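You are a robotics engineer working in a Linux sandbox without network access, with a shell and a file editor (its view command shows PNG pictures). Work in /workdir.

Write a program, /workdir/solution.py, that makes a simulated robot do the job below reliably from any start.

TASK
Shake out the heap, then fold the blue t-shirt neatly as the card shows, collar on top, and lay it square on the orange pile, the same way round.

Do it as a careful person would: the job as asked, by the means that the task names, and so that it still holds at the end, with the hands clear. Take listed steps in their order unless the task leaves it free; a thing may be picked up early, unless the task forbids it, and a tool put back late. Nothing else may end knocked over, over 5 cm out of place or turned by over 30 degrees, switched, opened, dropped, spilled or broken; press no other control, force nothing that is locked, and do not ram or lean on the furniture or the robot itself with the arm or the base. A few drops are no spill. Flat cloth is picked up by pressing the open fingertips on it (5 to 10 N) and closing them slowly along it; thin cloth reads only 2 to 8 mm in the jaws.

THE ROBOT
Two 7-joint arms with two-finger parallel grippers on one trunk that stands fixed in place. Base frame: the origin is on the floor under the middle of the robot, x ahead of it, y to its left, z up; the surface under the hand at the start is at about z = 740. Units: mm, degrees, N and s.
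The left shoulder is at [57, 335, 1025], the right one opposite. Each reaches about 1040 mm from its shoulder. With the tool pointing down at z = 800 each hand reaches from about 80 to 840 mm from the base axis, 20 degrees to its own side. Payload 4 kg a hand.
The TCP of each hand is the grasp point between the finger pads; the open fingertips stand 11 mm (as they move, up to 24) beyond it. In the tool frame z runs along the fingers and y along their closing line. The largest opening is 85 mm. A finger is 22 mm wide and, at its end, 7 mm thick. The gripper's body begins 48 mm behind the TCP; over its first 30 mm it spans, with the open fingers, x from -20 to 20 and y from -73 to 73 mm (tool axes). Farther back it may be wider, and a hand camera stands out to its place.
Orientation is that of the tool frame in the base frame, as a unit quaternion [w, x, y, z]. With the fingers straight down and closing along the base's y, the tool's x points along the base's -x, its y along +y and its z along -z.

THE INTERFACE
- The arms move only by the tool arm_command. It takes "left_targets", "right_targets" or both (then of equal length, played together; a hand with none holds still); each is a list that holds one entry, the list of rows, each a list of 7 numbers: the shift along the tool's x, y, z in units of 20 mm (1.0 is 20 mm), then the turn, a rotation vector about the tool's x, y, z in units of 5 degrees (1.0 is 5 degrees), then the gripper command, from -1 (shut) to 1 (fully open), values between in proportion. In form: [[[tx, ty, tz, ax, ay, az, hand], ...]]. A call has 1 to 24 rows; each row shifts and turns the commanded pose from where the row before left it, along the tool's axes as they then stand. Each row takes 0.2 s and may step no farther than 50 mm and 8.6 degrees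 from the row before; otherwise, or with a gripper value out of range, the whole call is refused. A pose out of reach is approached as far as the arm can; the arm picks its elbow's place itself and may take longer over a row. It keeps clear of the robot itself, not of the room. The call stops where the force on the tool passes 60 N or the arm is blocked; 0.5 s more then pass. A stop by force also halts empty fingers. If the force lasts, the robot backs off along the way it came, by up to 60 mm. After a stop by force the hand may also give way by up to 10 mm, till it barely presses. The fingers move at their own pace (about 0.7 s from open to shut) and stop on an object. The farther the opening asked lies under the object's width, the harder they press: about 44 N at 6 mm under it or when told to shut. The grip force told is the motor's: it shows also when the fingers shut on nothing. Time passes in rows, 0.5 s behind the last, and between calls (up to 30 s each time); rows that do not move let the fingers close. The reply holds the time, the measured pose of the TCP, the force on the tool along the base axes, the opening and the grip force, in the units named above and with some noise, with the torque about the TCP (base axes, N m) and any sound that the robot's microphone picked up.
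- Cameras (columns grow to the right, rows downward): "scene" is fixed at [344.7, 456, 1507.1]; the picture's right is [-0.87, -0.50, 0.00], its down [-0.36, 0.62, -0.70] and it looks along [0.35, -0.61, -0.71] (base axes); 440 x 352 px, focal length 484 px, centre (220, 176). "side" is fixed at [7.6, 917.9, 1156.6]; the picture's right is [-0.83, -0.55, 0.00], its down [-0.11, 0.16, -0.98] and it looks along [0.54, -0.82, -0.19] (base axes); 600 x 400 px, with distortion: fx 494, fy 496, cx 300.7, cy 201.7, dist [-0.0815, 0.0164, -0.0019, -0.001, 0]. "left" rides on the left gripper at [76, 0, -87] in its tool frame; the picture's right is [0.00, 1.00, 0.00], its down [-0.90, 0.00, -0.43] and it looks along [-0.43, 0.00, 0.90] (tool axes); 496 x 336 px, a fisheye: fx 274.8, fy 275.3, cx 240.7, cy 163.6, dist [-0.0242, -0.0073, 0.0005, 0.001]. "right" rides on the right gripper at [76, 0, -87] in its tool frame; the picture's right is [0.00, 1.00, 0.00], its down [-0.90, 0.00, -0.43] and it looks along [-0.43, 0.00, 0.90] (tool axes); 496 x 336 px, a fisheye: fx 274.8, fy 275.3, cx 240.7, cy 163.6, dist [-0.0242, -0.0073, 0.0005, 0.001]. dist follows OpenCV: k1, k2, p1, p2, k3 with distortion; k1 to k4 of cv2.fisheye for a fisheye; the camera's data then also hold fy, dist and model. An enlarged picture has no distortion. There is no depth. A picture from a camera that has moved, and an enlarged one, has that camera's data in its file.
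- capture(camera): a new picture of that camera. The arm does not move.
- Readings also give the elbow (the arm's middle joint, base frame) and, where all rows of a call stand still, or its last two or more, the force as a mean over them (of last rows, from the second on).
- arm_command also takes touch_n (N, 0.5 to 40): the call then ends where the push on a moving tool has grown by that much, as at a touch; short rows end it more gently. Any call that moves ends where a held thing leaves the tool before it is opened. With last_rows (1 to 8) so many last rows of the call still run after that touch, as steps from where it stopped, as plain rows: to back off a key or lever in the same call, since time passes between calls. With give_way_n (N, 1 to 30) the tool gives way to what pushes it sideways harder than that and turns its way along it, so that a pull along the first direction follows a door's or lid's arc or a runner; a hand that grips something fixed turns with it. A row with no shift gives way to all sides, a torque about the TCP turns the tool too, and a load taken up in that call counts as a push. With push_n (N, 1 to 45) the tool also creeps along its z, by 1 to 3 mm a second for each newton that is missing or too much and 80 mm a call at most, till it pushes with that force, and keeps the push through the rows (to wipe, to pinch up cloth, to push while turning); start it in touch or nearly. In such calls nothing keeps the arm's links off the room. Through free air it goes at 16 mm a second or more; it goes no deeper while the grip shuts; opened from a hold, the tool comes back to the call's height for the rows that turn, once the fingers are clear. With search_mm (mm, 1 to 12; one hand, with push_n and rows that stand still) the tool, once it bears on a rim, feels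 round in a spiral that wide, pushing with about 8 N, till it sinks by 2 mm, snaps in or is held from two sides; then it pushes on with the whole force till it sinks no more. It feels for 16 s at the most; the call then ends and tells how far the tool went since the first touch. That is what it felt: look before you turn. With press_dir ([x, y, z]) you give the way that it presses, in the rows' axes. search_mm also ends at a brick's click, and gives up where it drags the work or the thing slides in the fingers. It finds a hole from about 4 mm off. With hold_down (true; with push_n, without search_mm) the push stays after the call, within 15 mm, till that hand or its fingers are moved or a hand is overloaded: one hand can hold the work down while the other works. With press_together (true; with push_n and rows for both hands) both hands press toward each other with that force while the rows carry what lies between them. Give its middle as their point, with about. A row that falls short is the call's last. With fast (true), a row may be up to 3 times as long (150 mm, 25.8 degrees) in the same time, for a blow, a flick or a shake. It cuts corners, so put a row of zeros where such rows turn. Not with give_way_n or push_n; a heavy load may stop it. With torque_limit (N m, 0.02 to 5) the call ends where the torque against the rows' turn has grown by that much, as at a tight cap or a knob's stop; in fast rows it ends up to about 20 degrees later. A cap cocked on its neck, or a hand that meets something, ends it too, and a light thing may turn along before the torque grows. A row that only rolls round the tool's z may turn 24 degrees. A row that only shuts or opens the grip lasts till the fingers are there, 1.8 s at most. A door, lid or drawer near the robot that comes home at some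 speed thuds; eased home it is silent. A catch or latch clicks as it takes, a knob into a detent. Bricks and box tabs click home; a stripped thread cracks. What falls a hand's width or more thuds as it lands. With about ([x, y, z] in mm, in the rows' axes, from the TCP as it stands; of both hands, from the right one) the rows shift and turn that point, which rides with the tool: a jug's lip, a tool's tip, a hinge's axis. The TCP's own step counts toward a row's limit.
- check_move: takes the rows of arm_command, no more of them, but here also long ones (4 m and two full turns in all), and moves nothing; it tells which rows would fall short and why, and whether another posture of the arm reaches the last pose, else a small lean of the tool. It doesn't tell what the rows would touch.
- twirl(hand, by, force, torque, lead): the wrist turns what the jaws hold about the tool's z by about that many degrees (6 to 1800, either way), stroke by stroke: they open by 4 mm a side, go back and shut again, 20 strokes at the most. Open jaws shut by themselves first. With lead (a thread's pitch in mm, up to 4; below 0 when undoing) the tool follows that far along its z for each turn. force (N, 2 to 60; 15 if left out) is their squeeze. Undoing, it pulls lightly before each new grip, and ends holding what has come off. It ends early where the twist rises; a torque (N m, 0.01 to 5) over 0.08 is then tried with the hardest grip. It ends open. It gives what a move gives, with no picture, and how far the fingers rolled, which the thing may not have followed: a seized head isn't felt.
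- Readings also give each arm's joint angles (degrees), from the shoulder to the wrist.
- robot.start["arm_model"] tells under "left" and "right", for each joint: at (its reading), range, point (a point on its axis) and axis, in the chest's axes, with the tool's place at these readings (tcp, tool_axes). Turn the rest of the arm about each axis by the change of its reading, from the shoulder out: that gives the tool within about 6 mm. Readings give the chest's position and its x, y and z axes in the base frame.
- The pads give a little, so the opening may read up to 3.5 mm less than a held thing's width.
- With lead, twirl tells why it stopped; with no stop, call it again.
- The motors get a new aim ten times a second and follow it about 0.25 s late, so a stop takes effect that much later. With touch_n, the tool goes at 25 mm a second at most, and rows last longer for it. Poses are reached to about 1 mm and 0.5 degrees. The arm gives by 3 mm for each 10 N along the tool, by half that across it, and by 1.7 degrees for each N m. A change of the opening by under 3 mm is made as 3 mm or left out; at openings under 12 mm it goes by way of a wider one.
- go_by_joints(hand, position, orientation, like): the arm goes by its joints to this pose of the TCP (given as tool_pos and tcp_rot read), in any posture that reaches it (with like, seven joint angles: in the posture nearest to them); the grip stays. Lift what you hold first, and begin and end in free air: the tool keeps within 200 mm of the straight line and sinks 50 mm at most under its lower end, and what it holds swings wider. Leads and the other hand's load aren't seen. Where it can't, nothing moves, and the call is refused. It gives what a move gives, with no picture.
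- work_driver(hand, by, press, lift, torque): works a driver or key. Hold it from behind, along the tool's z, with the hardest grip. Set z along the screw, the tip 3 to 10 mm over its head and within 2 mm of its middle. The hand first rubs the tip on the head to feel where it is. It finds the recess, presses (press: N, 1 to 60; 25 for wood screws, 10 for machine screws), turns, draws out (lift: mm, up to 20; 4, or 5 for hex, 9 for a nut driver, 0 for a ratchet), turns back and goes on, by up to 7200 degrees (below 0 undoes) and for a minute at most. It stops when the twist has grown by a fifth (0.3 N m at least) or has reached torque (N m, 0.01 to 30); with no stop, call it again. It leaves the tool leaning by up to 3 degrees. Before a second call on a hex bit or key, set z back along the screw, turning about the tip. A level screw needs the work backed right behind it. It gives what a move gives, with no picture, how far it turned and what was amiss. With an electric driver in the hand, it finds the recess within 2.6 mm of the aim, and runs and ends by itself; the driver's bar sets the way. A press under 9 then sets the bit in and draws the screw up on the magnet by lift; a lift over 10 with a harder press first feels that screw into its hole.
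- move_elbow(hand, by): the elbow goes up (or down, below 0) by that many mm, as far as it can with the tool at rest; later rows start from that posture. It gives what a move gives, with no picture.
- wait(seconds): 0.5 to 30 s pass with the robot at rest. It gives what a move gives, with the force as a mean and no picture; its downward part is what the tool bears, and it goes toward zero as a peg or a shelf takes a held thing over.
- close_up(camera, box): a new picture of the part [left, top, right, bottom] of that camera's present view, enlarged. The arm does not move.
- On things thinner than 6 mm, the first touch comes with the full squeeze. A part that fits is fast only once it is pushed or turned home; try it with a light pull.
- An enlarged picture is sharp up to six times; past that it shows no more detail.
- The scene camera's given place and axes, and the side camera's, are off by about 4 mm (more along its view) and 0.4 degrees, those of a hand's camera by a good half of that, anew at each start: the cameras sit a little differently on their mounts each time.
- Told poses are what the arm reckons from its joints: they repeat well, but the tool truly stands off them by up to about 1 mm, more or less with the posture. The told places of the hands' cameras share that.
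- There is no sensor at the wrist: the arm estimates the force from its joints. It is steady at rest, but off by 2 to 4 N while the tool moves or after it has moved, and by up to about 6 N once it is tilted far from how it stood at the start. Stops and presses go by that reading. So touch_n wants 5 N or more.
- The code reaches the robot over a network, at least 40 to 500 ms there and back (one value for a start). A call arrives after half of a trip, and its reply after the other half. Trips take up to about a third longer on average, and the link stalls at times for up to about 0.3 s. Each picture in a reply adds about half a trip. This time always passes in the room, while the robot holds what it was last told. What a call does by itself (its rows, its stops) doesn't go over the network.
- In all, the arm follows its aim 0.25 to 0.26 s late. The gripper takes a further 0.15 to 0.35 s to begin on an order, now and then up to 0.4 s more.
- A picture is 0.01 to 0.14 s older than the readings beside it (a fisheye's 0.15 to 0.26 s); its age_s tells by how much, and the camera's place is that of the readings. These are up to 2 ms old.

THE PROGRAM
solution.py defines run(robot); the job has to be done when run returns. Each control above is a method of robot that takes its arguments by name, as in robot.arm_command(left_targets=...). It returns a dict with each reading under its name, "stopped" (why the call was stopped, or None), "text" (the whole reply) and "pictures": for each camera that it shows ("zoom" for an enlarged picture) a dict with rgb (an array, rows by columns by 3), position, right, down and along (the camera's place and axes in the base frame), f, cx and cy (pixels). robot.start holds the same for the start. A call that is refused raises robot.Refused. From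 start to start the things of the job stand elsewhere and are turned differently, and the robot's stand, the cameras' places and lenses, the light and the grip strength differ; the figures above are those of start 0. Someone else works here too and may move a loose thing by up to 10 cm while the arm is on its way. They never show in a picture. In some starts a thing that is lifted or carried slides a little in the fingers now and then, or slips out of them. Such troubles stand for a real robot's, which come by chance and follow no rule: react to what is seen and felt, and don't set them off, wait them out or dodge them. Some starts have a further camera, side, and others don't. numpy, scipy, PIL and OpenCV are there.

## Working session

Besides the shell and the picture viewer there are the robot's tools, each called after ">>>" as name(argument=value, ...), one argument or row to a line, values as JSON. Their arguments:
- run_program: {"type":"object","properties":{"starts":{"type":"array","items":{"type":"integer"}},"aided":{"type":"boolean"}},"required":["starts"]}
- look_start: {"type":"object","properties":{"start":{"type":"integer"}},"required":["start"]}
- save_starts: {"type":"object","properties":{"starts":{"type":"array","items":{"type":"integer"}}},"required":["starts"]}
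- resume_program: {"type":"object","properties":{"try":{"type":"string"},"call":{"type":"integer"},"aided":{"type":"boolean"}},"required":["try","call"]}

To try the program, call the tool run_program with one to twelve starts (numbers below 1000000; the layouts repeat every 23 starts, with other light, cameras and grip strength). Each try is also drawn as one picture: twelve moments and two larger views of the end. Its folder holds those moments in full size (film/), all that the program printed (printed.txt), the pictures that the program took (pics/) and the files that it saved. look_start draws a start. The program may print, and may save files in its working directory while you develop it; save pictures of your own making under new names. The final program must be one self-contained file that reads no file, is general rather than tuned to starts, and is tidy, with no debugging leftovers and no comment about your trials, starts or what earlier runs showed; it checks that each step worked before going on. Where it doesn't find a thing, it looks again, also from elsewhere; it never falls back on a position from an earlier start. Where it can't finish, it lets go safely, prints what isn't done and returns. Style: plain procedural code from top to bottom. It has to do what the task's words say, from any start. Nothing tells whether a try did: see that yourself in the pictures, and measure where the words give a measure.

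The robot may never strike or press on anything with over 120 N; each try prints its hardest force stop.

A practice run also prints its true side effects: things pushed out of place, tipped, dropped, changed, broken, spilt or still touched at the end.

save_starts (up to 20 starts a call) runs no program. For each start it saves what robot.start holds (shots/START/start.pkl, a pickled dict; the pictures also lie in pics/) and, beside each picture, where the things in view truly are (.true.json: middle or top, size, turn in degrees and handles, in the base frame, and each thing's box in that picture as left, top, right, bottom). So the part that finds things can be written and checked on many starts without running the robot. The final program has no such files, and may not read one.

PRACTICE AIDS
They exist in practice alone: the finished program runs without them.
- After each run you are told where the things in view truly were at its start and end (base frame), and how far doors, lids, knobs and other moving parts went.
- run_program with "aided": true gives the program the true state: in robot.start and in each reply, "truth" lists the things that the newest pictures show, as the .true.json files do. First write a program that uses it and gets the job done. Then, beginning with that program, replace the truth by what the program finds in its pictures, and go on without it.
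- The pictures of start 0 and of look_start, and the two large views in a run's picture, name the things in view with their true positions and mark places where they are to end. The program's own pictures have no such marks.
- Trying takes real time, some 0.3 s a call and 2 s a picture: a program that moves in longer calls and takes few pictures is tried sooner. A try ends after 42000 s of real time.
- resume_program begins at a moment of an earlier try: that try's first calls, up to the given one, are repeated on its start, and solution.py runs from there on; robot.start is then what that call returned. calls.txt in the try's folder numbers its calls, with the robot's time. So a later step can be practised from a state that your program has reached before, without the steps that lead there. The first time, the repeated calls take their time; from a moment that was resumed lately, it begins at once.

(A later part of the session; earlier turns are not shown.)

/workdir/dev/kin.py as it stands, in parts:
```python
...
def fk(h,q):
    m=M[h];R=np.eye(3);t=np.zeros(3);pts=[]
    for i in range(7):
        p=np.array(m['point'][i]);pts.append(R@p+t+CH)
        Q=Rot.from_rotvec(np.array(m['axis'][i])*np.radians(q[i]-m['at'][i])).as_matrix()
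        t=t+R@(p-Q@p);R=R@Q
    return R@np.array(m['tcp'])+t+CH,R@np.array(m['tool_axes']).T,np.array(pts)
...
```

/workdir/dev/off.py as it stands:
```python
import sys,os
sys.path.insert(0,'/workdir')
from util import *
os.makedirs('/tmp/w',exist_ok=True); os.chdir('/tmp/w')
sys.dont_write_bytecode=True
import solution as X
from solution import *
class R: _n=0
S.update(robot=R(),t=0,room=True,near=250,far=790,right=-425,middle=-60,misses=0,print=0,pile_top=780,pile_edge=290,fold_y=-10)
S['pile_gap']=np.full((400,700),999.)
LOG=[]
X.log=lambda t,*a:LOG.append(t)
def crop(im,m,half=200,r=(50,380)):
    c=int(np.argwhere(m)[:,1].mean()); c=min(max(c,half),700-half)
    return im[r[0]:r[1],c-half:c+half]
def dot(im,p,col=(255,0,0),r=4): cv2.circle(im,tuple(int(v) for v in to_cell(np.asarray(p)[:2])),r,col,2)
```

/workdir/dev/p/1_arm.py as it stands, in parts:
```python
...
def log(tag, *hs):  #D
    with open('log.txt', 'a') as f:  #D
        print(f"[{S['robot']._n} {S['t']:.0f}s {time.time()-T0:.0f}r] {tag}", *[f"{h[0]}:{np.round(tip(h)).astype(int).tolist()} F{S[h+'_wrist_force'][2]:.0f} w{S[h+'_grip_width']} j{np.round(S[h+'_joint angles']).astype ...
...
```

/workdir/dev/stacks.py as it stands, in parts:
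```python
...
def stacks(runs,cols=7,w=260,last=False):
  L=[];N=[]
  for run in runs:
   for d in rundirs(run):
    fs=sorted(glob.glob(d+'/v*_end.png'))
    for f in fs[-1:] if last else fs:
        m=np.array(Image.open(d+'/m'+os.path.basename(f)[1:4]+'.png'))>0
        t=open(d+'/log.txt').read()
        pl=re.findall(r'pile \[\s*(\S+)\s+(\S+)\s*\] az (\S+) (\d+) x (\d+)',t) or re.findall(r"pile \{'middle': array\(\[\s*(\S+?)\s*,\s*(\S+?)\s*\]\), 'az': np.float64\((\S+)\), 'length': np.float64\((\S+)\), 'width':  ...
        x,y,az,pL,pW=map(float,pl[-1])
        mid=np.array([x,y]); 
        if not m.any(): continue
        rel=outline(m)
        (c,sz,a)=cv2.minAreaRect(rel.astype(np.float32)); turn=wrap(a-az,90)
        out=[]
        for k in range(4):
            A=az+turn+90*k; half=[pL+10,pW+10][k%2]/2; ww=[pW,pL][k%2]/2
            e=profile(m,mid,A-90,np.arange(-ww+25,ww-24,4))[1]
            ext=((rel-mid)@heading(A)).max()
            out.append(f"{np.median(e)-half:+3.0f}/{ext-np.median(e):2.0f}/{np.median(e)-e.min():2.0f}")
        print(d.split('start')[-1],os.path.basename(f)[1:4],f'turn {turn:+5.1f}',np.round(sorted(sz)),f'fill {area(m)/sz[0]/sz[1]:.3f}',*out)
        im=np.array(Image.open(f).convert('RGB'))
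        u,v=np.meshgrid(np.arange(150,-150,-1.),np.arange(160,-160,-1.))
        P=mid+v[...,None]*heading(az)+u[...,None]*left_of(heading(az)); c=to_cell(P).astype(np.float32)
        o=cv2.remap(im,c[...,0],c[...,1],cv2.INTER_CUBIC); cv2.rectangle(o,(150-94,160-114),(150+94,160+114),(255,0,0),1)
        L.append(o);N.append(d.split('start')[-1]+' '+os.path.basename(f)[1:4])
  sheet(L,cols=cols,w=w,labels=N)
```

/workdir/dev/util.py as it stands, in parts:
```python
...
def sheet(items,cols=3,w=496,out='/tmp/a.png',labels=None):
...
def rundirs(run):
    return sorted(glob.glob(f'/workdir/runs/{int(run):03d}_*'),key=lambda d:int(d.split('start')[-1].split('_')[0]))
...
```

```bash
cd /workdir/dev; sed -n 331,800p p/3_job.py
```

```text
def fold_sides(mask, shirt, width):
    """Folds both sides in. Returns the mask of the strip, or None where it is not straight with the collar in its middle."""
    shirt['az'] -= np.degrees(find_collar(mask, shirt['hem'], shirt['az'], 200)[0] / shirt['length'])
    stations = -np.arange(15, shirt['length'] - 50, 10)
    line = width / 2
    for side in (1, -1):
        for _ in range(3):
            folded = fold_side(mask, shirt, side, line)
            mask = look(6)
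            if mask is None:
                return None
            if folded or not S['misses']:
                break
        right, left = profile(mask, shirt['hem'], shirt['az'], stations)
        edge = left if side > 0 else -right
        log(f'side {side} line {line:.0f} left {left[::4].astype(int).tolist()} right {right[::4].astype(int).tolist()}')  #D
        if edge.max() > width / 2 + 27 or np.median(edge) < width / 2 - 25:
            save('badside')  #D
            return None
        line += 0.3 * (width / 2 - np.median(edge[-15:]))
    offset, lies_open = find_collar(mask, shirt['hem'], shirt['az'], 112)
    left, right = np.median(left[-15:]), np.median(right[-15:])
    log(f'sides off {offset - (left + right) / 2:.0f} wide {left - right - width:.0f} {lies_open}')  #D
    return mask if lies_open and abs(offset - (left + right) / 2) < 16 and abs(left - right - width) < 20 else None


def fold_hem_up(mask, az):
    """Brings the hem of the strip up to the collar. Tells whether that was done."""
    strip = box_of(mask, az)
    log(f'strip {strip}')  #D
    back, side = heading(strip['az']), left_of(heading(strip['az']))
    collar = strip['middle'] - back * strip['length'] / 2
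    right, left = profile(mask, strip['middle'], strip['az'], [strip['length'] / 2 - 30])
    grips, targets = {}, {}
    for h, across in (('left', left[0] - 28), ('right', right[0] + 28)):
        end = -profile(mask, strip['middle'], strip['az'] + 90, [across])[0][0]
        p = strip['middle'] + across * side + (end - 28 - 3 * min(S['misses'], 2)) * back
        if h == 'left':
            rotations = [tool(strip['az'] + a, lean) for a, lean in ((-70, 20), (-65, 25), (-55, 28), (-45, 32), (-40, 38))]
        else:
            rotations = [tool(strip['az'] - 90, -12), tool(strip['az'] - 105, -15), tool(strip['az'] - 120, -20)]
        rotations = [swing(R, -R[:2, 1] * np.sign(R[:2, 1] @ back), 3) for R in rotations]
        grips[h] = edge_grip(mask, p, min(rotations, key=lambda R: strain(h, above(p, 0), R)), back, 4)
        targets[h] = collar + (38 + max(SHIRT_LENGTH - 6 - strip['length'], 0)) * back + SIDE[h] * (left[0] - right[0] - 56) / 2 * side
    save('half', [g[0] for g in grips.values()])  #D
    return try_pinch(grips) and turn_over(targets, back, 18, 0.75, 0, 16)


def find_packet(az, pile):
    """The mask and box of the folded shirt, or None twice where it is not of about the pile's size."""
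    mask = look(10)
    if mask is None:
        return None, None
    packet = box_of(mask, az)
    log(f"packet {packet['middle'].round()} az {packet['az']:.1f} {packet['length']:.0f} x {packet['width']:.0f} fill {area(mask) / packet['length'] / packet['width']:.3f}")  #D
    if abs(packet['length'] - pile['length']) > 30 or abs(packet['width'] - pile['width']) > 30:
        save('badpacket')  #D
        return None, None
    return mask, packet


def fold(mask, shirt, pile):
    """Folds the flat shirt as the card shows. Returns the packet's mask and box, or None twice."""
    mask = fold_sides(mask, shirt, pile['width'])
    for _ in range(3):
        if mask is None:
            break
        if fold_hem_up(mask, shirt['az']):
            return find_packet(shirt['az'], pile)
        mask = look(6) if S['misses'] else None
    return None, None


# ---------------------------------------------------------------- stacking

def packet_legs(stations, span):
    """Legs for both hands, close side by side, from stations of (middle, height, azimuth of the packet)."""
    return {h: [reach(h, above(p + SIDE[h] * span / 2 * heading(az + 90), z), tool(az + camera, lean)) for p, z, az in stations]
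            for h, (camera, lean) in SIDE_BY_SIDE.items()}


def lay_on_pile(mask, packet, pile):
    """Lifts the packet by the corners of its fold and trails it onto the pile, which turns it face up."""
    az, inset, span = packet['az'], 28 + 3 * min(S['misses'], 2), packet['width'] - 56
    back, grips = heading(az), {}
    for h, (camera, lean) in SIDE_BY_SIDE.items():
        p = packet['middle'] + SIDE[h] * span / 2 * left_of(back)
        p = p + (profile(mask, p, az - 90, [0])[1][0] - inset) * back
        grips[h] = edge_grip(mask, p, swing(tool(az + camera, lean), -back, 3), back, 8)
    save('carry', [g[0] for g in grips.values()])  #D
    if not try_pinch(grips):
        return False
    middle, span, _ = held_pair()
    head, rise = heading(pile['az']), S['pile_top'] - TABLE
    goal = pile['middle'] - head * (pile['length'] / 2 - inset + 9)
    lift = [(middle - s * back, z, az) for s, z in ((20, 70), (80, 150), (130, rise + 235))]
    inject = None if S.get('injected') else {0: ['left'], 1: ['right'], 2: HANDS}.get(S['variant'] % 6); S['injected'] = 1  #D
    if not carry(packet_legs(lift + [(goal + 225 * head, rise + 225, pile['az'])] * 3, span + 4), step=40):
        return False
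    log('over', *HANDS)  #D
    trail = [(goal + s * head, rise + z, pile['az']) for s, z in ((185, 180), (88, 112), (18, 45), (0, 14))]
    if inject:  #D
        log(f'INJECT {inject}'); n = 1 + S['variant'] // 12 % 2; move(packet_legs(trail[:n], span + 4), step=23); trail = trail[n:]  #D
        move({h: [(None, None, 25)] * 4 + [(None, None, 0)] * 5 for h in inject}); log('injected', *HANDS)  #D
    if not carry(packet_legs(trail, span + 4), step=23):
        return False
    log('down', *HANDS)  #D
    let_go(HANDS, 36, -14 * head)
    move({h: [(tip(h) + [0, 0, 60], None, None)] for h in HANDS})
    go_look(['right'])
    return True


def pat_down(pile):
    """Pats the top of the pile flat with the open fingers."""
    places = [pile['middle'] + along * heading(pile['az']) + across * heading(pile['az'] + 90)
              for along in (65, 0, -65) for across in (-28, 28)]
    move({'left': [reach('left', np.array([*p, S['pile_top'] + z]), tool(wrap(pile['az'], 180)), 85)
                   for p in places for z in (55, 25, 5, 5, 55)]})


def stack_faults(pile):
    """Looks at the shirt on the pile and names what is amiss with it."""
    go_over_pile()
    image = top_view('left', S['pile_top'] + 18)[0]
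    (mask, yellow), bare = shirt_in(image), pile_in(image)
    S['pile_gap'] = np.minimum(S['pile_gap'], distance_to(bare))
    S['seen'] = S['robot']._n; S['mask'] = mask; S['img'] = image; logtruth(); save('end')  #D
    if area(mask) < 20000 or area(yellow) < 2000:
        return ['it is not lying face up on the pile']
    turn = wrap(cv2.minAreaRect(outline(mask).astype(np.float32))[2] - pile['az'], 90)
    axes = np.array([heading(pile['az'] + turn), heading(pile['az'] + turn + 90)])
    ends = np.percentile((points(mask) - pile['middle']) @ axes.T, [0, 2, 98, 100], axis=0)
    size = np.array([pile['length'], pile['width']]) + 12  # with the rounded edges, which lie in shadow
    excess, shift = ends[3] - ends[0] - size, (ends[3] + ends[0]) / 2
    sticking_out = np.diff(ends, axis=0)[::2].max() - 4
    emblem = axes @ (points(yellow).mean(0) - pile['middle']) - shift
    log(f"stack excess {excess.round()} shift {shift.round()} turn {turn:.1f} out {sticking_out:.0f} {np.diff(ends, axis=0)[::2].round().tolist()} emblem {emblem.round()} {area(yellow)} bare {area(bare)}")  #D
    faults = {'its size is off': np.abs(excess).max() > 18,
              'its edges are off those of the pile': (np.abs(shift) + np.abs(excess) / 2).max() > 18 or area(bare) > 5000,
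              'it lies askew': abs(turn) > 7,
              'something sticks out': sticking_out > 14,
              'its collar is not in the middle': abs(emblem[1]) > 16 or emblem[0] > 0}
    return [fault for fault, found in faults.items() if found]


def do_job():
    """Returns what is not done."""
    for h in HANDS:
        go_home(h)
    if not any(survey(shift) for shift in (0, 40, -40)):
        return ['the table and the pile were not found, so the shirt was left as it lay']
    S['pile_top'] = feel_pile()
    pile = measure_pile()
    if pile is None:
        return ['the pile could not be measured, so the shirt was left as it lay']
    S['variant'] = int(pile['middle'][0] * 1000)  #D
    undone = []
    while may_go_on():
        undone = ['the shirt is not spread out, folded or stacked']
        mask, shirt = spread()
        if shirt is None:
            continue
        undone = ['the shirt is not folded or stacked']
        mask, packet = fold(mask, shirt, pile)
        for _ in range(3):
            if packet is None:
                break
            pile = measure_pile() or pile
            go_look()
            if lay_on_pile(mask, packet, pile):
                pat_down(pile)
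                undone = stack_faults(pile)
                log(f'faults {undone}')  #D
                if not undone or S['t'] > TIME_LIMIT - 450:
                    return undone
                break
            mask, packet = find_packet(packet['az'], pile) if S['misses'] else (None, None)
    return undone


def run(robot):
    S.update(robot=robot, aim={}, opening={h: 85 for h in HANDS}, middle=0.0, misses=0, knocks=0, lost=False)
    note(robot.start)
    try:
        undone = do_job()
    except robot.Refused as refusal:
        undone = [f'the job was broken off, as the robot refused a move ({refusal})']
    put_down()
    go_look([h for h in HANDS if tip(h)[2] < 1000])
    print('Not done: ' + '; '.join(undone) + '.' if undone else 'The shirt is folded and lies on the pile.')

_run = run  #D
def run(robot):  #D
    try: _run(robot)  #D
    except TimeUp: log('TIME UP')  #D
```

```bash
cd /workdir/dev; cat kin.py; echo ------; cat mock.py; echo -----; cat sm.py; echo ----; cat build.sh; ls; ls /workdir
```

```text
import numpy as np,pickle
from scipy.spatial.transform import Rotation as Rot
from scipy.optimize import least_squares
D=pickle.load(open('/workdir/shots/0/start.pkl','rb'));M=D['arm_model'];CH=np.array([0,0,1025.])
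def fk(h,q):
    m=M[h];R=np.eye(3);t=np.zeros(3);pts=[]
    for i in range(7):
        p=np.array(m['point'][i]);pts.append(R@p+t+CH)
        Q=Rot.from_rotvec(np.array(m['axis'][i])*np.radians(q[i]-m['at'][i])).as_matrix()
        t=t+R@(p-Q@p);R=R@Q
    return R@np.array(m['tcp'])+t+CH,R@np.array(m['tool_axes']).T,np.array(pts)
def ik(h,p,R,q0,w=0.02):
    lo,hi=np.array(M[h]['range']).T
    def f(q):
        a,B,_=fk(h,q)
        return np.r_[a-p,np.degrees(Rot.from_matrix(B.T@R).as_rotvec())*3,w*(q-q0)]
    r=least_squares(f,np.clip(q0,lo+1,hi-1),bounds=(lo,hi))
    return r.x,np.linalg.norm(r.fun[:6])
def frame(z,x):
    z=np.array(z,float);z/=np.linalg.norm(z);x=np.array(x,float);x-=z*(x@z);x/=np.linalg.norm(x)
    return np.stack([x,np.cross(z,x),z],1)
------
from off import *
import kin
from scipy.spatial.transform import Rotation as Rot
class Mock:
    _n=0
    class Refused(Exception): pass
    def __init__(s,ik=True):
        s.t=0; s.ik=ik; s.q={h:np.array([10,10,-19,51,10,107,-25.]) for h in HANDS}; s.w={h:85 for h in HANDS}
        s.P={h:kin.fk(h,s.q[h])[:2] for h in HANDS}; s.worst=[]
    def rep(s):
        r=dict(stopped=None,text='',t=s.t,pictures={'scene':None,'left':None,'right':None})
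        for h in HANDS:
            p,R=s.P[h]; x,y,z,w=Rot.from_matrix(R).as_quat()
            r.update({h+'_tool_pos':p.tolist(),h+'_tcp_rot':[w,x,y,z],h+'_grip_width':max(s.w[h],3),h+'_wrist_force':[0,0,0],h+'_joint angles':s.q[h].tolist()})
        return r
    def capture(s,camera): return s.rep()
    def go_by_joints(s,hand,position,orientation,like):
        w,x,y,z=orientation; s.P[hand]=np.array(position),Rot.from_quat([x,y,z,w]).as_matrix(); s.q[hand]=kin.ik(hand,*s.P[hand],np.array(like,float))[0]; s.t+=5; return s.rep()
    def arm_command(s,left_targets=None,right_targets=None,fast=False,**o):
        s._n+=1; T={h:t[0] for h,t in (('left',left_targets),('right',right_targets)) if t}
        n={len(t) for t in T.values()}; assert len(n)==1; n=n.pop(); assert 1<=n<=24
        bad=[];mind=999;minj6=999;j7=0
        for i in range(n):
            for h,t in T.items():
                r=np.array(t[i]); k=3 if fast else 1
                assert np.linalg.norm(r[:3])*20<=50*k and np.linalg.norm(r[3:6])*5<=8.6*k and -1<=r[6]<=1,r
                p,R=s.P[h]; s.P[h]=p+R@r[:3]*20,R@Rot.from_rotvec(np.radians(r[3:6]*5)).as_matrix(); s.w[h]=(r[6]+1)*42.5
                if s.ik:
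                    s.q[h],e=kin.ik(h,*s.P[h],s.q[h]); minj6=min(minj6,s.q[h][5]); j7=max(j7,abs(s.q[h][6]))
                    if e>3: bad.append((h[0],i,int(e)))
            if s.ik:
                pts={}
                for h in HANDS:
                    p,R,J=kin.fk(h,s.q[h]); pts[h]=np.concatenate([np.linspace(J[3],J[5],6),np.linspace(J[5],p-80*R[:,2],6)])
                mind=min(mind,np.linalg.norm(pts['left'][:,None]-pts['right'][None],axis=2).min())
        s.t+=0.2*n+0.7
        if s.ik: print(f'  call {s._n} rows {n} t{s.t:.0f}',*[f'{h[0]}{np.round(s.P[h][0]).astype(int).tolist()} j{np.round(s.q[h]).astype(int).tolist()}'.replace(', ',',') for h in T],f'gap {mind:.0f} j6min {minj6:.0f} j7max {j7:.0f}','BAD %s'%bad[:4] if bad else '')
        return s.rep()
def shirt_mask(hem,az,stage='flat'):
    P={'flat':[(0,158),(-261,160),(-254,203),(-338,247),(-410,150),(-438,60),(-430,0)],'d':[(0,158),(-230,160),(-315,250),(-317,0)],
       'strip':[(0,93),(-420,93),(-438,60),(-430,0)],'packet':[(-218,93),(-420,93),(-438,60),(-430,0)]}[stage]
    P=np.array(P+[(a,-b) for a,b in P[::-1]],float); xy=np.array(hem)+P@np.array([heading(az),left_of(heading(az))])
    m=np.zeros((400,700),np.uint8); cv2.fillPoly(m,[np.rint(to_cell(xy)*8).astype(np.int32)],1,shift=3); return m>0
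def setup(near=255,far=790,right=-425,pile=(435,391),ik=True):
    r=Mock(ik); S.update(robot=r,aim={},opening={h:85 for h in HANDS},misses=0,knocks=0,variant=0,pile_top=780,near=near,far=far,right=right,print=0); note(r.rep())
    m=np.zeros((400,700),np.uint8); a,b=to_cell([[pile[0]+110,pile[1]+90],[pile[0]-110,pile[1]-90]]).astype(int); m[a[1]:b[1],a[0]:b[0]]=1; note_pile(m>0)
    X.log=lambda t,*a:print(t[:200]); X.save=lambda *a:None; go_look(); return r
-----
import sys,re
from util import rundirs
for d in rundirs(sys.argv[1]):
    out=[]
    for l in open(d+'/log.txt'):
        t=l.split('] ',1)[1].strip(); n=l[1:].split()[0]
        if t.startswith('variant'): out.append('V'+t[8:])
        elif t.startswith('measure'):
            g=lambda k:re.search(k+r'=(\[.*?\]|\S+)',t)[1].replace('.0','').replace(' ','')
            L=float(g('length'))
            out.append(f"{n}:d{L:.0f}" if L<360 else f"{n}:FLAT{L:.0f} sl{g('sleeves')} w{g('hem_waves')}/{g('side_waves')}"+(' UP' if 'True' in t else ''))
        elif t.startswith('beyond'): out.append('('+t[7:].replace(' extra ',',')+')')
        elif t.startswith('put_down'): out.append(n+':PUT'+'/'.join(re.findall(r' w([\d.]+)',t)))
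        elif t.startswith('STOP') and 'as much as was asked' not in t: out.append(n+':STOP '+re.sub(r'stopped in |out of reach, approached as far as the arm can: ','',t[5:])[:70])
        elif t.startswith(('packet','stack','faults')): out.append('\n     '+t)
        elif t.startswith('side ') and 'bad' in t: out.append(t)
        elif t.startswith(('INJECT','V1','sides off')): out.append('<'+t+'>')
        elif t.startswith('TIME'): out.append('TIMEUP')
    print(d.split('start')[-1],l.split(']')[0][1:],' '.join(out))
----
#!/bin/bash
cd /workdir/dev/p
if [ "$1" = final ]; then cat [1-3]_*.py | grep -v '#D$' > /workdir/solution.py; else cat [1-3]_*.py $1 > /workdir/solution.py; fi
python3 -m py_compile /workdir/solution.py && rm -rf /workdir/__pycache__; wc -l /workdir/solution.py
base.py
build.sh
com.py
com2.py
e1.py
e10.py
e11.py
e12.py
e2.py
e3.py
e4.py
e5.py
e6.py
e7.py
e8.py
e9.py
ed.py
end.py
fold.py
kin.py
last.sh
mock.py
off.py
osurvey.py
p
p_v19
p_v20
p_v23
sm.py
stacks.py
stereo.py
strip.py
tv.py
util.py
vis.py
dev
pics
runs
shots
solution.py
start0
```

```bash
cd /workdir; ls -d */ | head -50; ls tries 2>/dev/null | tail -30
```

```text
dev/
pics/
runs/
shots/
start0/
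```

```bash
cd /workdir/dev; cat util.py off.py; ls ../runs | tail -14; python3 sm.py 025; grep -n -i "other arm" ../runs/025*/log.txt ../runs/024*/log.txt | cut -c1-420
```

```text
import sys,json,glob,os
import numpy as np
from PIL import Image, ImageDraw
sys.path.insert(0,'/workdir/dev')
def load(f):
    f=f.replace('.png','')
    p=json.load(open(f+'.json'))
    for k in('position','right','down','along'):p[k]=np.array(p[k],float)
    p['rgb']=np.array(Image.open(f+'.png').convert('RGB'))
    return p
def sheet(items,cols=3,w=496,out='/tmp/a.png',labels=None):
    ims=[]
    for k,i in enumerate(items):
        lab=labels[k] if labels else (os.path.basename(i) if isinstance(i,str) else '')
        im=Image.open(i).convert('RGB') if isinstance(i,str) else Image.fromarray(i).convert('RGB')
        im=im.resize((w,int(im.height*w/im.width)),Image.LANCZOS)
        ImageDraw.Draw(im).text((3,3),str(lab),fill=(255,0,0))
        ims.append(im)
    rows=[ims[i:i+cols] for i in range(0,len(ims),cols)]
    o=Image.new('RGB',(min(cols,len(ims))*w,sum(max(i.height for i in r) for r in rows)));y=0
    for r in rows:
        for k,i in enumerate(r):o.paste(i,(k*w,y))
        y+=max(i.height for i in r)
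    o.save(out)
def pics(run,pat='*'):
    d=glob.glob(f'/workdir/runs/{int(run):03d}_*')[0]
    return sorted(glob.glob(f'{d}/pics/{pat}.png'))
import cv2
def grid(im,x=(100,1100),y=(-800,900),res=2.0,d=100):
    im=im.copy()
    for X in range(int(np.ceil(x[0]/d)*d),int(x[1]),d):
        r=int((x[1]-X)/res);im[r:r+1,::3]=(255,0,0);cv2.putText(im,str(X),(2,r-2),0,.35,(255,0,0))
    for Y in range(int(np.ceil(y[0]/d)*d),int(y[1]),d):
        c=int((y[1]-Y)/res);im[::3,c:c+1]=(255,0,0);cv2.putText(im,str(Y),(c+2,10),0,.35,(255,0,0))
    return im
def rundirs(run):
    return sorted(glob.glob(f'/workdir/runs/{int(run):03d}_*'),key=lambda d:int(d.split('start')[-1].split('_')[0]))
def views(run,keys,cols=None,w=240,starts=None,half=200):
    L=[];N=[]
    for d in rundirs(run):
        s=int(d.split('start')[-1].split('_')[0])
        if starts and s not in starts: continue
        yc=-110
        try: yc=[float(l.split('r: [')[1].split(',')[1]) for l in open(d+'/log.txt') if 'home r' in l][0]
        except Exception: pass
        for k in keys:
            f=sorted(glob.glob(f'{d}/v*_{k}.png'));c=int((640-yc)/2)
            L.append(np.array(Image.open(f[-1]))[60:370,c-half:c+half] if f else np.zeros((310,2*half,3),np.uint8));N.append(f'{s}{k}')
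    sheet(L,cols=cols or len(keys),w=w,labels=N)
def show(run,pats,cols=3,w=520):
    d=rundirs(run)[0];L=[]
    for p in pats:L+=sorted(glob.glob(f'{d}/{p}.png'))
    sheet(L,cols=cols,w=w)
import sys,os
sys.path.insert(0,'/workdir')
from util import *
os.makedirs('/tmp/w',exist_ok=True); os.chdir('/tmp/w')
sys.dont_write_bytecode=True
import solution as X
from solution import *
class R: _n=0
S.update(robot=R(),t=0,room=True,near=250,far=790,right=-425,middle=-60,misses=0,print=0,pile_top=780,pile_edge=290,fold_y=-10)
S['pile_gap']=np.full((400,700),999.)
LOG=[]
X.log=lambda t,*a:LOG.append(t)
def crop(im,m,half=200,r=(50,380)):
    c=int(np.argwhere(m)[:,1].mean()); c=min(max(c,half),700-half)
    return im[r[0]:r[1],c-half:c+half]
def dot(im,p,col=(255,0,0),r=4): cv2.circle(im,tuple(int(v) for v in to_cell(np.asarray(p)[:2])),r,col,2)
024_start60
024_start61
025_start62
025_start63
025_start64
025_start65
025_start69
025_start70
025_start71
025_start72
025_start73
025_start74
025_start78
025_start81
62 262 830s 12431r 54:d279 (78,17) 61:FLAT428 sl[243,242] w8/8 85:d288 (78,17) 92:FLAT424 sl[224,246] w2/4 124:d173 (78,17) 221:d311 (110,17) 228:FLAT433 sl[245,247] w4/4 <sides off 7 wide 4 True> 
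     packet [398. -51.] az 3.5 214 x 183 fill 0.942 <INJECT ['left']> 
     stack excess [ 1. -2.] shift [ 8. -9.] turn -3.0 out 8 [[8.0, 4.0], [10.0, 12.0]] emblem [-25.  -7.] 3408.0 bare 460.0 
     faults [] 262:PUT85.2/84.9
63 315 1116s 13049r 73:d293 (78,17) 80:FLAT413 sl[253,246] w4/4 105:d300 (84,17) 112:FLAT417 sl[252,243] w5/8 119:STOP left hand row 11 (row 11: the arm would meet the other arm; short by 3 119:PUT35.3/33.3 123:STOP left hand row 15 (row 15: the arm would meet the other arm; short by 4 123:PUT38.0/32.3 125:STOP left hand row 1 (row 1: the arm would meet the other arm; short by 24. 130:STOP left hand row 13 (row 13: the arm would meet the other arm; short by 3 130:PUT40.9/35.6 176:d291 (78,17) 183:FLAT415 sl[246,245] w7/8 208:d292 (78,17) 215:FLAT408 sl[248,237] w4/12 222:STOP left hand row 15 (row 15: the arm would meet the other arm; short by 3 222:PUT34.6/32.7 224:STOP left hand row 1 (row 1: the arm would meet the other arm; short by 17. 229:STOP left hand row 13 (row 13: the arm would meet the other arm; short by 2 229:PUT38.0/36.0 233:STOP left hand row 15 (row 15: the arm would meet the other arm; short by 2 233:PUT41.2/38.9 235:STOP left hand row 1 (row 1: the arm would meet the other arm; short by 7.0 302:d254 (78,17) 309:FLAT429 sl[251,251] w7/6 TIMEUP
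64 235 810s 12313r 54:d315 (118,17) 61:FLAT426 sl[245,245] w13/8 85:d293 (78,17) 92:FLAT427 sl[251,248] w4/12 116:d320 (128,17) 123:FLAT434 sl[253,248] w2/4 <V1> <sides off -9 wide -9 True> 
     packet [368. -10.] az -0.2 210 x 176 fill 0.960 <INJECT ['left']> 148:PUT0.0/6.4 150:STOP row 15 (left hand): the arm was blocked (arm near the other arm); the  196:d260 (78,17) 203:FLAT426 sl[250,241] w9/10 <V1> <sides off 1 wide 4 True> 
     packet [385. -27.] az 1.0 214 x 182 fill 0.954 
     stack excess [2. 2.] shift [ 1. -3.] turn 1.9 out 9 [[8.0, 7.0], [13.0, 7.0]] emblem [-22.  -2.] 3636.0 bare 0.0 
     faults [] 235:PUT85.1/84.9
65 269 944s 13115r 40:PUT0.0/3.2 85:d274 (78,17) 92:FLAT436 sl[223,249] w5/4 UP 117:d297 (78,17) 124:FLAT433 sl[245,251] w8/8 <V1> <sides off -8 wide 3 True> 
     packet [396. -22.] az -2.2 208 x 182 fill 0.968 
     stack excess [-5.  2.] shift [ 2. -6.] turn 0.1 out 20 [[24.0, 9.0], [11.0, 7.0]] emblem [-30.  -5.] 3300.0 bare 0.0 
     faults ['something sticks out'] TIMEUP
69 215 678s 11034r 45:d325 (138,17) 52:FLAT444 sl[202,247] w3/6 76:d285 (78,17) 83:FLAT423 sl[250,243] w2/4 <V1> <sides off -10 wide 8 True> 
     packet [425.  -4.] az 2.2 209 x 192 fill 0.953 <INJECT ['right']> 108:PUT6.5/0.0 171:d301 (86,17) 178:FLAT429 sl[252,241] w5/10 185:PUT0.0/2.5 <V1> <sides off -2 wide 2 True> 
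     packet [415.  14.] az -2.5 212 x 194 fill 0.960 
     stack excess [3. 4.] shift [-5. -5.] turn -0.9 out 8 [[8.0, 6.0], [12.0, 8.0]] emblem [-19. -12.] 3144.0 bare 0.0 
     faults [] 215:PUT85.3/85.3
70 226 750s 11935r 70:d318 (124,17) 77:FLAT432 sl[248,229] w12/8 UP 150:d309 (105,17) 157:FLAT435 sl[255,249] w5/4 UP 182:d278 (78,17) 189:FLAT430 sl[234,252] w10/4 190:PUT0.0/2.4 <V1> <sides off -4 wide 9 True> 
     packet [424.  22.] az -1.6 215 x 198 fill 0.964 
     stack excess [4. 5.] shift [-2. -4.] turn -1.8 out 8 [[6.0, 6.0], [12.0, 6.0]] emblem [-28.  -5.] 2968.0 bare 0.0 
     faults [] 226:PUT84.8/85.1
71 142 491s 8419r 71:d313 (114,17) 78:FLAT427 sl[246,234] w12/10 UP 103:d276 (78,17) 110:FLAT430 sl[240,239] w5/6 <sides off -10 wide -10 True> 
     packet [369. -24.] az 0.2 212 x 174 fill 0.971 
     stack excess [ 9. -0.] shift [-3. -0.] turn -1.5 out 10 [[8.0, 6.0], [14.0, 10.0]] emblem [-26. -15.] 3436.0 bare 424.0 
     faults [] 142:PUT85.1/85.1
72 99 322s 4945r 56:d292 (78,17) 63:FLAT428 sl[244,245] w6/4 70:STOP left hand row 13 (row 13: the arm would meet the other arm; short by 1 70:PUT34.8/36.5 <V1> <sides off -4 wide -12 True> 
     packet [ 423. -113.] az 0.1 212 x 174 fill 0.944 
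     stack excess [  1. -17.] shift [-3. -5.] turn -5.3 out 10 [[7.0, 5.0], [14.0, 6.0]] emblem [-25.   1.] 3584.0 bare 0.0 
     faults [] 99:PUT85.2/85.2
73 194 634s 10520r 45:d316 (120,17) 52:FLAT433 sl[247,241] w11/10 <V1> <sides off 6 wide -3 True> 
     packet [424. -14.] az 0.3 210 x 175 fill 0.968 <INJECT ['right']> 77:PUT4.3/0.0 124:d318 (124,17) 131:FLAT430 sl[240,224] w13/34 155:d279 (78,17) 162:FLAT426 sl[254,241] w2/10 <V1> <sides off -4 wide 4 True> 
     packet [427.  10.] az 0.5 212 x 183 fill 0.951 
     stack excess [3. 2.] shift [ 1. -2.] turn -0.2 out 9 [[8.0, 6.0], [13.0, 10.0]] emblem [-21. -10.] 3420.0 bare 0.0 
     faults [] 194:PUT84.7/85.2
74 207 635s 10622r 54:d279 (78,17) 61:FLAT433 sl[247,248] w4/12 <V1> <sides off -14 wide -1 True> 
     packet [421.   6.] az -3.8 215 x 188 fill 0.962 
     stack excess [ 3. 22.] shift [-1. -8.] turn -3.8 out 11 [[8.0, 10.0], [10.0, 15.0]] emblem [-23. -11.] 3752.0 bare 0.0 
     faults ['its size is off', 'its edges are off those of the pile'] 136:d258 (78,17) 143:FLAT430 sl[245,246] w9/6 UP 168:d285 (78,17) 175:FLAT428 sl[244,243] w5/10 <V1> <sides off 2 wide 3 True> 
     packet [429.  12.] az -0.2 212 x 185 fill 0.971 
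     stack excess [ 1. 15.] shift [ 1. -9.] turn 0.9 out 9 [[9.0, 13.0], [11.0, 5.0]] emblem [-24.   6.] 3688.0 bare 0.0 
     faults [] 207:PUT84.7/85.1
78 221 785s 12018r 43:PUT0.0/4.8 87:d309 88:PUT0.0/3.1 92:d319 (126,17) 99:FLAT435 sl[247,229] w5/10 124:d267 125:PUT0.0/3.6 129:d273 130:PUT0.0/2.9 134:d273 (78,17) 141:FLAT435 sl[250,247] w5/14 182:d280 (78,17) 189:FLAT417 sl[245,247] w7/4 <sides off -2 wide -8 True> 
     packet [424. -49.] az 0.2 211 x 178 fill 0.942 
     stack excess [  9. -11.] shift [-1. -5.] turn -0.9 out 8 [[7.0, 5.0], [12.0, 7.0]] emblem [-16.  -1.] 3580.0 bare 0.0 
     faults [] 221:PUT85.2/84.8
81 202 692s 11231r 53:d245 (78,17) 60:FLAT426 sl[247,242] w7/46 <sides off -6 wide 2 True> 
     packet [426. -15.] az 1.4 210 x 182 fill 0.970 <INJECT ['right']> 85:PUT6.0/0.0 131:d313 (114,17) 138:FLAT424 sl[243,227] w7/6 UP 163:d261 (78,17) 170:FLAT428 sl[243,232] w5/4 <sides off -4 wide 3 True> 
     packet [420.  -6.] az 0.6 209 x 187 fill 0.978 
     stack excess [ 4. -4.] shift [-4.  0.] turn 1.4 out 8 [[8.0, 6.0], [12.0, 5.0]] emblem [-27.  -1.] 3652.0 bare 0.0 
     faults [] 202:PUT84.8/85.2
../runs/025_start63/log.txt:73:[119 434s 6569r] STOP left hand out of reach, approached as far as the arm can: row 11 (row 11: the arm would meet the other arm; short by 34.0 mm and 2.0 degrees) l:[425,-262,947] F1 w35.3 j[72,42,5,66,26,55,-68] r:[636,-342,927] F0 w33.3 j[-31,46,-59,78,44,69,-30]
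../runs/025_start63/log.txt:77:[123 444s 6580r] STOP left hand out of reach, approached as far as the arm can: row 15 (row 15: the arm would meet the other arm; short by 46.0 mm and 2.0 degrees) l:[413,-396,843] F-0 w38.0 j[78,64,4,44,35,54,-74] r:[713,-355,815] F-1 w32.3 j[-25,63,-56,65,54,68,-28]
../runs/025_start63/log.txt:80:[125 449s 6585r] STOP left hand out of reach, approached as far as the arm can: row 1 (row 1: the arm would meet the other arm; short by 24.0 mm and 0.0 degrees) l:[414,-396,849] F2 w38.0 j[77,64,4,44,34,55,-73] r:[706,-354,887] F-1 w29.7 j[-26,58,-61,62,52,76,-26]
../runs/025_start63/log.txt:84:[130 466s 6603r] STOP left hand out of reach, approached as far as the arm can: row 13 (row 13: the arm would meet the other arm; short by 34.0 mm and 2.0 degrees) l:[419,-331,893] F0 w40.9 j[68,54,-13,58,48,58,-80] r:[674,-340,870] F-0 w35.6 j[-30,58,-66,73,57,72,-35]
../runs/025_start63/log.txt:145:[222 797s 10930r] STOP left hand out of reach, approached as far as the arm can: row 15 (row 15: the arm would meet the other arm; short by 34.0 mm and 2.0 degrees) l:[413,-404,837] F2 w34.6 j[72,67,-14,41,50,60,-76] r:[715,-346,815] F-1 w32.7 j[-26,67,-65,65,62,72,-33]
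../runs/025_start63/log.txt:148:[224 802s 10935r] STOP left hand out of reach, approached as far as the arm can: row 1 (row 1: the arm would meet the other arm; short by 17.0 mm and 0.0 degrees) l:[390,-395,885] F2 w30.0 j[73,62,-15,44,50,63,-76] r:[709,-346,887] F-1 w30.0 j[-26,62,-70,61,60,80,-31]
../runs/025_start63/log.txt:152:[229 820s 10952r] STOP left hand out of reach, approached as far as the arm can: row 13 (row 13: the arm would meet the other arm; short by 27.0 mm and 1.0 degrees) l:[422,-335,888] F1 w38.0 j[67,55,-14,56,47,58,-77] r:[676,-342,871] F-1 w36.0 j[-30,61,-70,72,61,75,-37]
../runs/025_start63/log.txt:156:[233 831s 10964r] STOP left hand out of reach, approached as far as the arm can: row 15 (row 15: the arm would meet the other arm; short by 24.0 mm and 1.0 degrees) l:[414,-405,833] F1 w41.2 j[71,67,-16,42,54,59,-78] r:[713,-350,815] F-1 w38.9 j[-26,67,-65,65,63,73,-33]
../runs/025_start63/log.txt:159:[235 836s 10968r] STOP left hand out of reach, approached as far as the arm can: row 1 (row 1: the arm would meet the other arm; short by 7.0 mm and 0.0 degrees) l:[390,-396,888] F-0 w30.0 j[72,61,-16,44,52,63,-77] r:[707,-350,887] F-1 w29.7 j[-26,62,-68,61,59,80,-30]
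../runs/025_start64/log.txt:105:[150 512s 8930r] STOP stopped in row 15 (left hand): the arm was blocked (arm near the other arm); the commanded pose is now the measured oneleft hand out of reach, approached as far as the arm can: row 14 (row 14: the arm would meet the other arm; short by 34.0 mm and 1.0 degrees) l:[484,286,1056] F-7 w84.4 j[4,11,-3,88,2,74,-8]
../runs/025_start72/log.txt:40:[70 231s 3470r] STOP left hand out of reach, approached as far as the arm can: row 13 (row 13: the arm would meet the other arm; short by 15.0 mm and 1.0 degrees) l:[419,-265,883] F-1 w34.8 j[67,46,-10,76,52,50,-90] r:[678,-253,871] F-2 w36.5 j[-10,51,-38,66,32,68,-25]
```

```bash
cd /workdir/dev; cat > /tmp/g.py <<'E'
import sys; sys.path.insert(0,'/workdir/dev')
import kin, numpy as np
cases=[([72,42,5,66,26,55,-68],[-31,46,-59,78,44,69,-30]),([78,64,4,44,35,54,-74],[-25,63,-56,65,54,68,-28]),([77,64,4,44,34,55,-73],[-26,58,-61,62,52,76,-26]),([68,54,-13,58,48,58,-80],[-30,58,-66,73,57,72,-35]),([72,67,-14,41,50,60,-76],[-26,67,-65,65,62,72,-33]),([67,46,-10,76,52,50,-90],[-10,51,-38,66,32,68,-25])]
def parts(h,q):
    p,R,J=kin.fk(h,q)
    cam=p+R@[76,0,-87]
    return dict(upper=np.linspace(J[1],J[3],20),fore=np.linspace(J[3],J[5],20),hand=np.linspace(J[5],p,20),cam=np.array([cam])),J,p,R
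for ql,qr in cases:
    L,JL,pl,Rl=parts('left',ql);Rr,JR,pr,RR=parts('right',qr)
    d=sorted((np.linalg.norm(a[:,None]-b[None],axis=2).min().round(),ka,kb) for ka,a in L.items() for kb,b in Rr.items())
    print('L elbow',JL[3].round(),'wrist',JL[5].round(),'tcp',pl.round(),'z',Rl[:,2].round(2),'x',Rl[:,0].round(2),'| R elbow',JR[3].round(),'wrist',JR[5].round(),'tcp',pr.round());print('   ',d[:4])
print(kin.fk('left',[0]*7)[2].round())
E
python3 /tmp/g.py; grep -h -E "pinch|turned|side" ../runs/025_start72/log.txt | tail -12 | cut -c1-250
```

```text
L elbow [ 152.   63. 1337.] wrist [ 262. -215. 1240.] tcp [ 416. -260.  976.] z [ 0.5  -0.15 -0.85] x [ 0.84 -0.18  0.52] | R elbow [ 312. -491. 1321.] wrist [ 581. -341. 1257.] tcp [ 632. -341.  951.]
    [(np.float64(188.0), 'cam', 'hand'), (np.float64(218.0), 'hand', 'upper'), (np.float64(222.0), 'fore', 'upper'), (np.float64(224.0), 'hand', 'hand')]
L elbow [ 144.  -39. 1209.] wrist [ 215. -330. 1112.] tcp [ 395. -399.  870.] z [ 0.58 -0.22 -0.78] x [ 0.74 -0.25  0.62] | R elbow [ 394. -495. 1221.] wrist [ 666. -357. 1144.] tcp [ 709. -359.  837.]
    [(np.float64(74.0), 'fore', 'upper'), (np.float64(74.0), 'hand', 'upper'), (np.float64(212.0), 'cam', 'upper'), (np.float64(232.0), 'cam', 'fore')]
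L elbow [ 150.  -37. 1209.] wrist [ 226. -327. 1112.] tcp [ 405. -387.  866.] z [ 0.58 -0.2  -0.79] x [ 0.75 -0.25  0.61] | R elbow [ 374. -493. 1253.] wrist [ 656. -357. 1221.] tcp [ 700. -357.  915.]
    [(np.float64(83.0), 'fore', 'upper'), (np.float64(83.0), 'hand', 'upper'), (np.float64(246.0), 'cam', 'upper'), (np.float64(263.0), 'fore', 'fore')]
L elbow [ 192.   17. 1273.] wrist [ 238. -273. 1162.] tcp [ 406. -322.  907.] z [ 0.54 -0.16 -0.82] x [ 0.79 -0.24  0.57] | R elbow [ 362. -515. 1253.] wrist [ 621. -344. 1203.] tcp [ 671. -343.  897.]
    [(np.float64(150.0), 'hand', 'upper'), (np.float64(153.0), 'fore', 'upper'), (np.float64(229.0), 'cam', 'hand'), (np.float64(240.0), 'cam', 'fore')]
L elbow [ 185.  -36. 1191.] wrist [ 223. -335. 1101.] tcp [ 393. -396.  849.] z [ 0.55 -0.2  -0.81] x [ 0.76 -0.29  0.58] | R elbow [ 402. -507. 1195.] wrist [ 667. -345. 1141.] tcp [ 710. -342.  835.]
    [(np.float64(75.0), 'fore', 'upper'), (np.float64(75.0), 'hand', 'upper'), (np.float64(214.0), 'cam', 'upper'), (np.float64(235.0), 'cam', 'fore')]
L elbow [ 183.   54. 1318.] wrist [ 231. -211. 1155.] tcp [ 407. -257.  905.] z [ 0.57 -0.15 -0.81] x [ 0.78 -0.2   0.59] | R elbow [ 378. -393. 1293.] wrist [ 646. -255. 1200.] tcp [ 671. -253.  892.]
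    [(np.float64(153.0), 'fore', 'upper'), (np.float64(153.0), 'hand', 'upper'), (np.float64(243.0), 'cam', 'hand'), (np.float64(253.0), 'cam', 'fore')]
[[  60.  330.  897.]
 [  60.  335. 1025.]
 [  60.  342. 1235.]
 [  60.  335. 1446.]
 [  60.  329. 1654.]
 [  60.  329. 1760.]
 [  60.  329. 1928.]]
[63 206s 3255r] measure hem=[732.0, -101.0] az=1.0 misfit=2.0 length=428.0 hem_waves=6.0 side_waves=4.0 shoulders=[400.0, 395.0] sleeves=[244.0, 245.0] face_up=False
[64 213s 3317r] pinch l:[415,112,743] F11 w3.6 j[20,41,-17,112,21,31,-53] r:[716,41,744] F4 w2.4 j[37,72,22,35,-18,66,-24]
[65 216s 3383r] turned l:[424,-155,752] F2 w3.6 j[48,46,-7,98,20,16,-73] r:[719,-69,751] F0 w2.4 j[13,62,4,59,-31,53,9]
[69 223s 3463r] side 1 line 89 left [74, 78, 81, 84, 84, 83, 83, 86, 85, 85] right [-155, -156, -154, -155, -157, -158, -159, -219, -236, -132]
[70 231s 3470r] pinch l:[419,-265,883] F-1 w34.8 j[67,46,-10,76,52,50,-90] r:[678,-253,871] F-2 w36.5 j[-10,51,-38,66,32,68,-25]
[74 243s 3531r] pinch l:[414,-330,749] F8 w3.1 j[79,63,6,69,52,36,-99] r:[717,-235,744] F4 w3.6 j[-5,65,-34,58,36,62,-26]
[75 246s 3636r] turned l:[407,-85,759] F2 w3.1 j[36,44,-20,102,34,25,-61] r:[713,-147,759] F-1 w3.1 j[19,74,-25,32,43,86,-34]
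[79 254s 3729r] side -1 line 91 left [76, 80, 83, 84, 84, 83, 85, 86, 85, 85] right [-83, -86, -84, -89, -87, -88, -89, -83, -80, -76]
[79 254s 3729r] sides off -4 wide -12 True
[80 261s 3794r] pinch l:[718,-53,747] F7 w4.1 j[12,74,-40,41,26,58,36] r:[714,-157,746] F8 w4.1 j[1,68,-23,46,9,68,-103]
[81 266s 3959r] turned l:[347,-59,759] F2 w4.1 j[28,42,-28,113,30,18,-7] r:[349,-164,757] F-0 w4.1 j[-1,35,-25,130,5,17,-113]
[89 286s 4175r] pinch l:[501,-58,749] F9 w6.5 j[28,54,-10,77,-7,48,-100] r:[503,-172,750] F17 w7.2 j[-29,58,-52,106,32,32,53]
```

```bash
cd /workdir/dev; cat > seq.py <<'E'
import sys,re,glob,numpy as np
from util import rundirs
for run in sys.argv[1:]:
  for d in rundirs(run):
    out=[];hangs=0;L=open(d+'/log.txt').read().split('\n')
    ap={int(f.split('/v')[-1][:3]) for f in glob.glob(d+'/v*_apex.png')}
    prev=''
    for l in L:
        if '] ' not in l: continue
        t=l.split('] ',1)[1]; n=int(l[1:].split()[0])
        if t.startswith('hang'): hangs+=1
        if t.startswith('laid') and prev=='stretched':
            p=[np.array(eval(x)) for x in re.findall(r'[lr]:(\[.*?\])',t)]
            out.append((f'| {n}:h{hangs} ' if hangs else '')+f'{np.linalg.norm(p[0]-p[1]):.0f}'); hangs=0
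        if t.startswith('measure'):
            ln=float(re.search(r'length=(\S+)',t)[1]); out.append(('F' if ln>360 else 'd')+('u' if 'True' in t else ''))
        if t.startswith('stack'): out.append('STACK')
        if t.startswith(('stretched','laid','hang','pinch')): prev=t.split()[0]
    print(run,d.split('start')[-1],' '.join(out))
E
python3 seq.py 023 024 025
```

```text
023 35 | 33:h2 422 449 437 d F STACK STACK
023 36 | 34:h2 452 343 d F F F | 80:h1 493 444 d F
023 37 | 33:h2 481 382 446 331 423
023 38 | 33:h2 491 446 d d F STACK STACK
023 39 | 35:h2 479 351 d d | 80:h2 429 369
023 40 | 34:h2 454 316 d F F F | 80:h1 495 446
023 41 | 34:h2 270 306 384 d F F | 81:h1 446 444
023 42 | 33:h2 492 424 d F STACK STACK
023 46 | 33:h2 492 448 d d F STACK STACK
023 47 | 33:h2 448 291 440 352 384 du
023 48 | 33:h2 490 408 d d F | 69:h1 494 420 d F
023 49 | 35:h2 466 375 | 75:h2 484 d
024 50 | 42:h3 420 | 58:h1 493 445 d Fu | 90:h1 475 446
024 51 | 41:h3 435 | 57:h1 435 | 73:h1 494 447 d F
024 52 | 42:h3 489 446 d d F | 80:h1 492 448 d d F
024 53 | 41:h3 493 449 d F STACK
024 54 | 43:h3 467 439 d F STACK
024 55 | 43:h3 488 344 447 | 75:h1 489 447
024 56 | 43:h3 454 d d F STACK
024 57 | 42:h3 495 429 d F STACK
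024 58 | 42:h3 494 444 d d F | 78:h1 494 448 d F
024 59 | 42:h3 494 447 d F | 74:h1 491 446 d F
024 60 | 43:h3 493 447 d F | 75:h1 493 447 d F
024 61 | 42:h3 494 423 d F STACK
025 62 | 42:h3 492 426 d F | 73:h1 489 443 d F | 104:h1 454 427 444 d | 160:h3 476 320 439 | 193:h1 443 | 209:h1 489 446 d F STACK
025 63 | 44:h3 442 | 61:h1 493 447 d F | 93:h1 489 447 d F | 164:h3 462 444 d F | 196:h1 491 445 d F | 271:h3 442 | 289:h1 490 450 d F
025 64 | 42:h3 471 439 d F | 73:h1 467 448 d F | 104:h1 492 447 d F | 184:h3 450 448 du F STACK
025 65 | 73:h6 493 449 d Fu | 105:h1 445 450 d F STACK | 190:h3 425 | 206:h1 413 | 222:h1 421 | 257:h3 422
025 69 | 41:h3 413 d F | 64:h1 493 445 d F | 143:h3 415 | 159:h1 461 446 d F STACK
025 70 | 42:h3 355 | 58:h1 494 445 d Fu | 90:h1 449 383 449 | 138:h3 445 448 d Fu | 170:h1 493 447 d F STACK
025 71 | 42:h3 414 | 58:h1 492 442 d Fu | 91:h1 490 445 d F STACK
025 72 | 43:h3 496 445 d F STACK
025 73 | 41:h3 465 d F | 112:h3 466 362 d F | 143:h1 491 447 du F STACK
025 74 | 42:h3 492 446 d F STACK | 124:h3 494 424 d Fu | 156:h1 489 443 d F STACK
025 78 | 74:h6 494 416 d d F | 112:h1 493 448 d d d F | 170:h3 495 447 d F STACK
025 81 | 41:h3 494 441 d F | 119:h3 478 439 d Fu | 151:h1 493 447 d F STACK
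```

```bash
cd /workdir/dev; rm -f /tmp/a.png; ls ../runs/025_start65/*end* ../runs/025_start65/*apex*; python3 - <<'E'
from off import *
d='/workdir/runs/025_start65'
f=sorted(glob.glob(d+'/v*_end.png'))[0]; n=f.split('/v')[-1][:3]
im=np.array(Image.open(f)); m=np.array(Image.open(d+f'/m{n}.png'))>0
r,c=np.argwhere(m).mean(0).astype(int)
a=im[r-80:r+80,c-80:c+80]; b=np.repeat(m[r-80:r+80,c-80:c+80,None],3,2).astype(np.uint8)*255
sheet([a,b],cols=2,w=400)
E
```

```text
../runs/025_start65/v156_end.png
../runs/025_start65/v194_apex.png
../runs/025_start65/v210_apex.png
../runs/025_start65/v226_apex.png
../runs/025_start65/v261_apex.png
```

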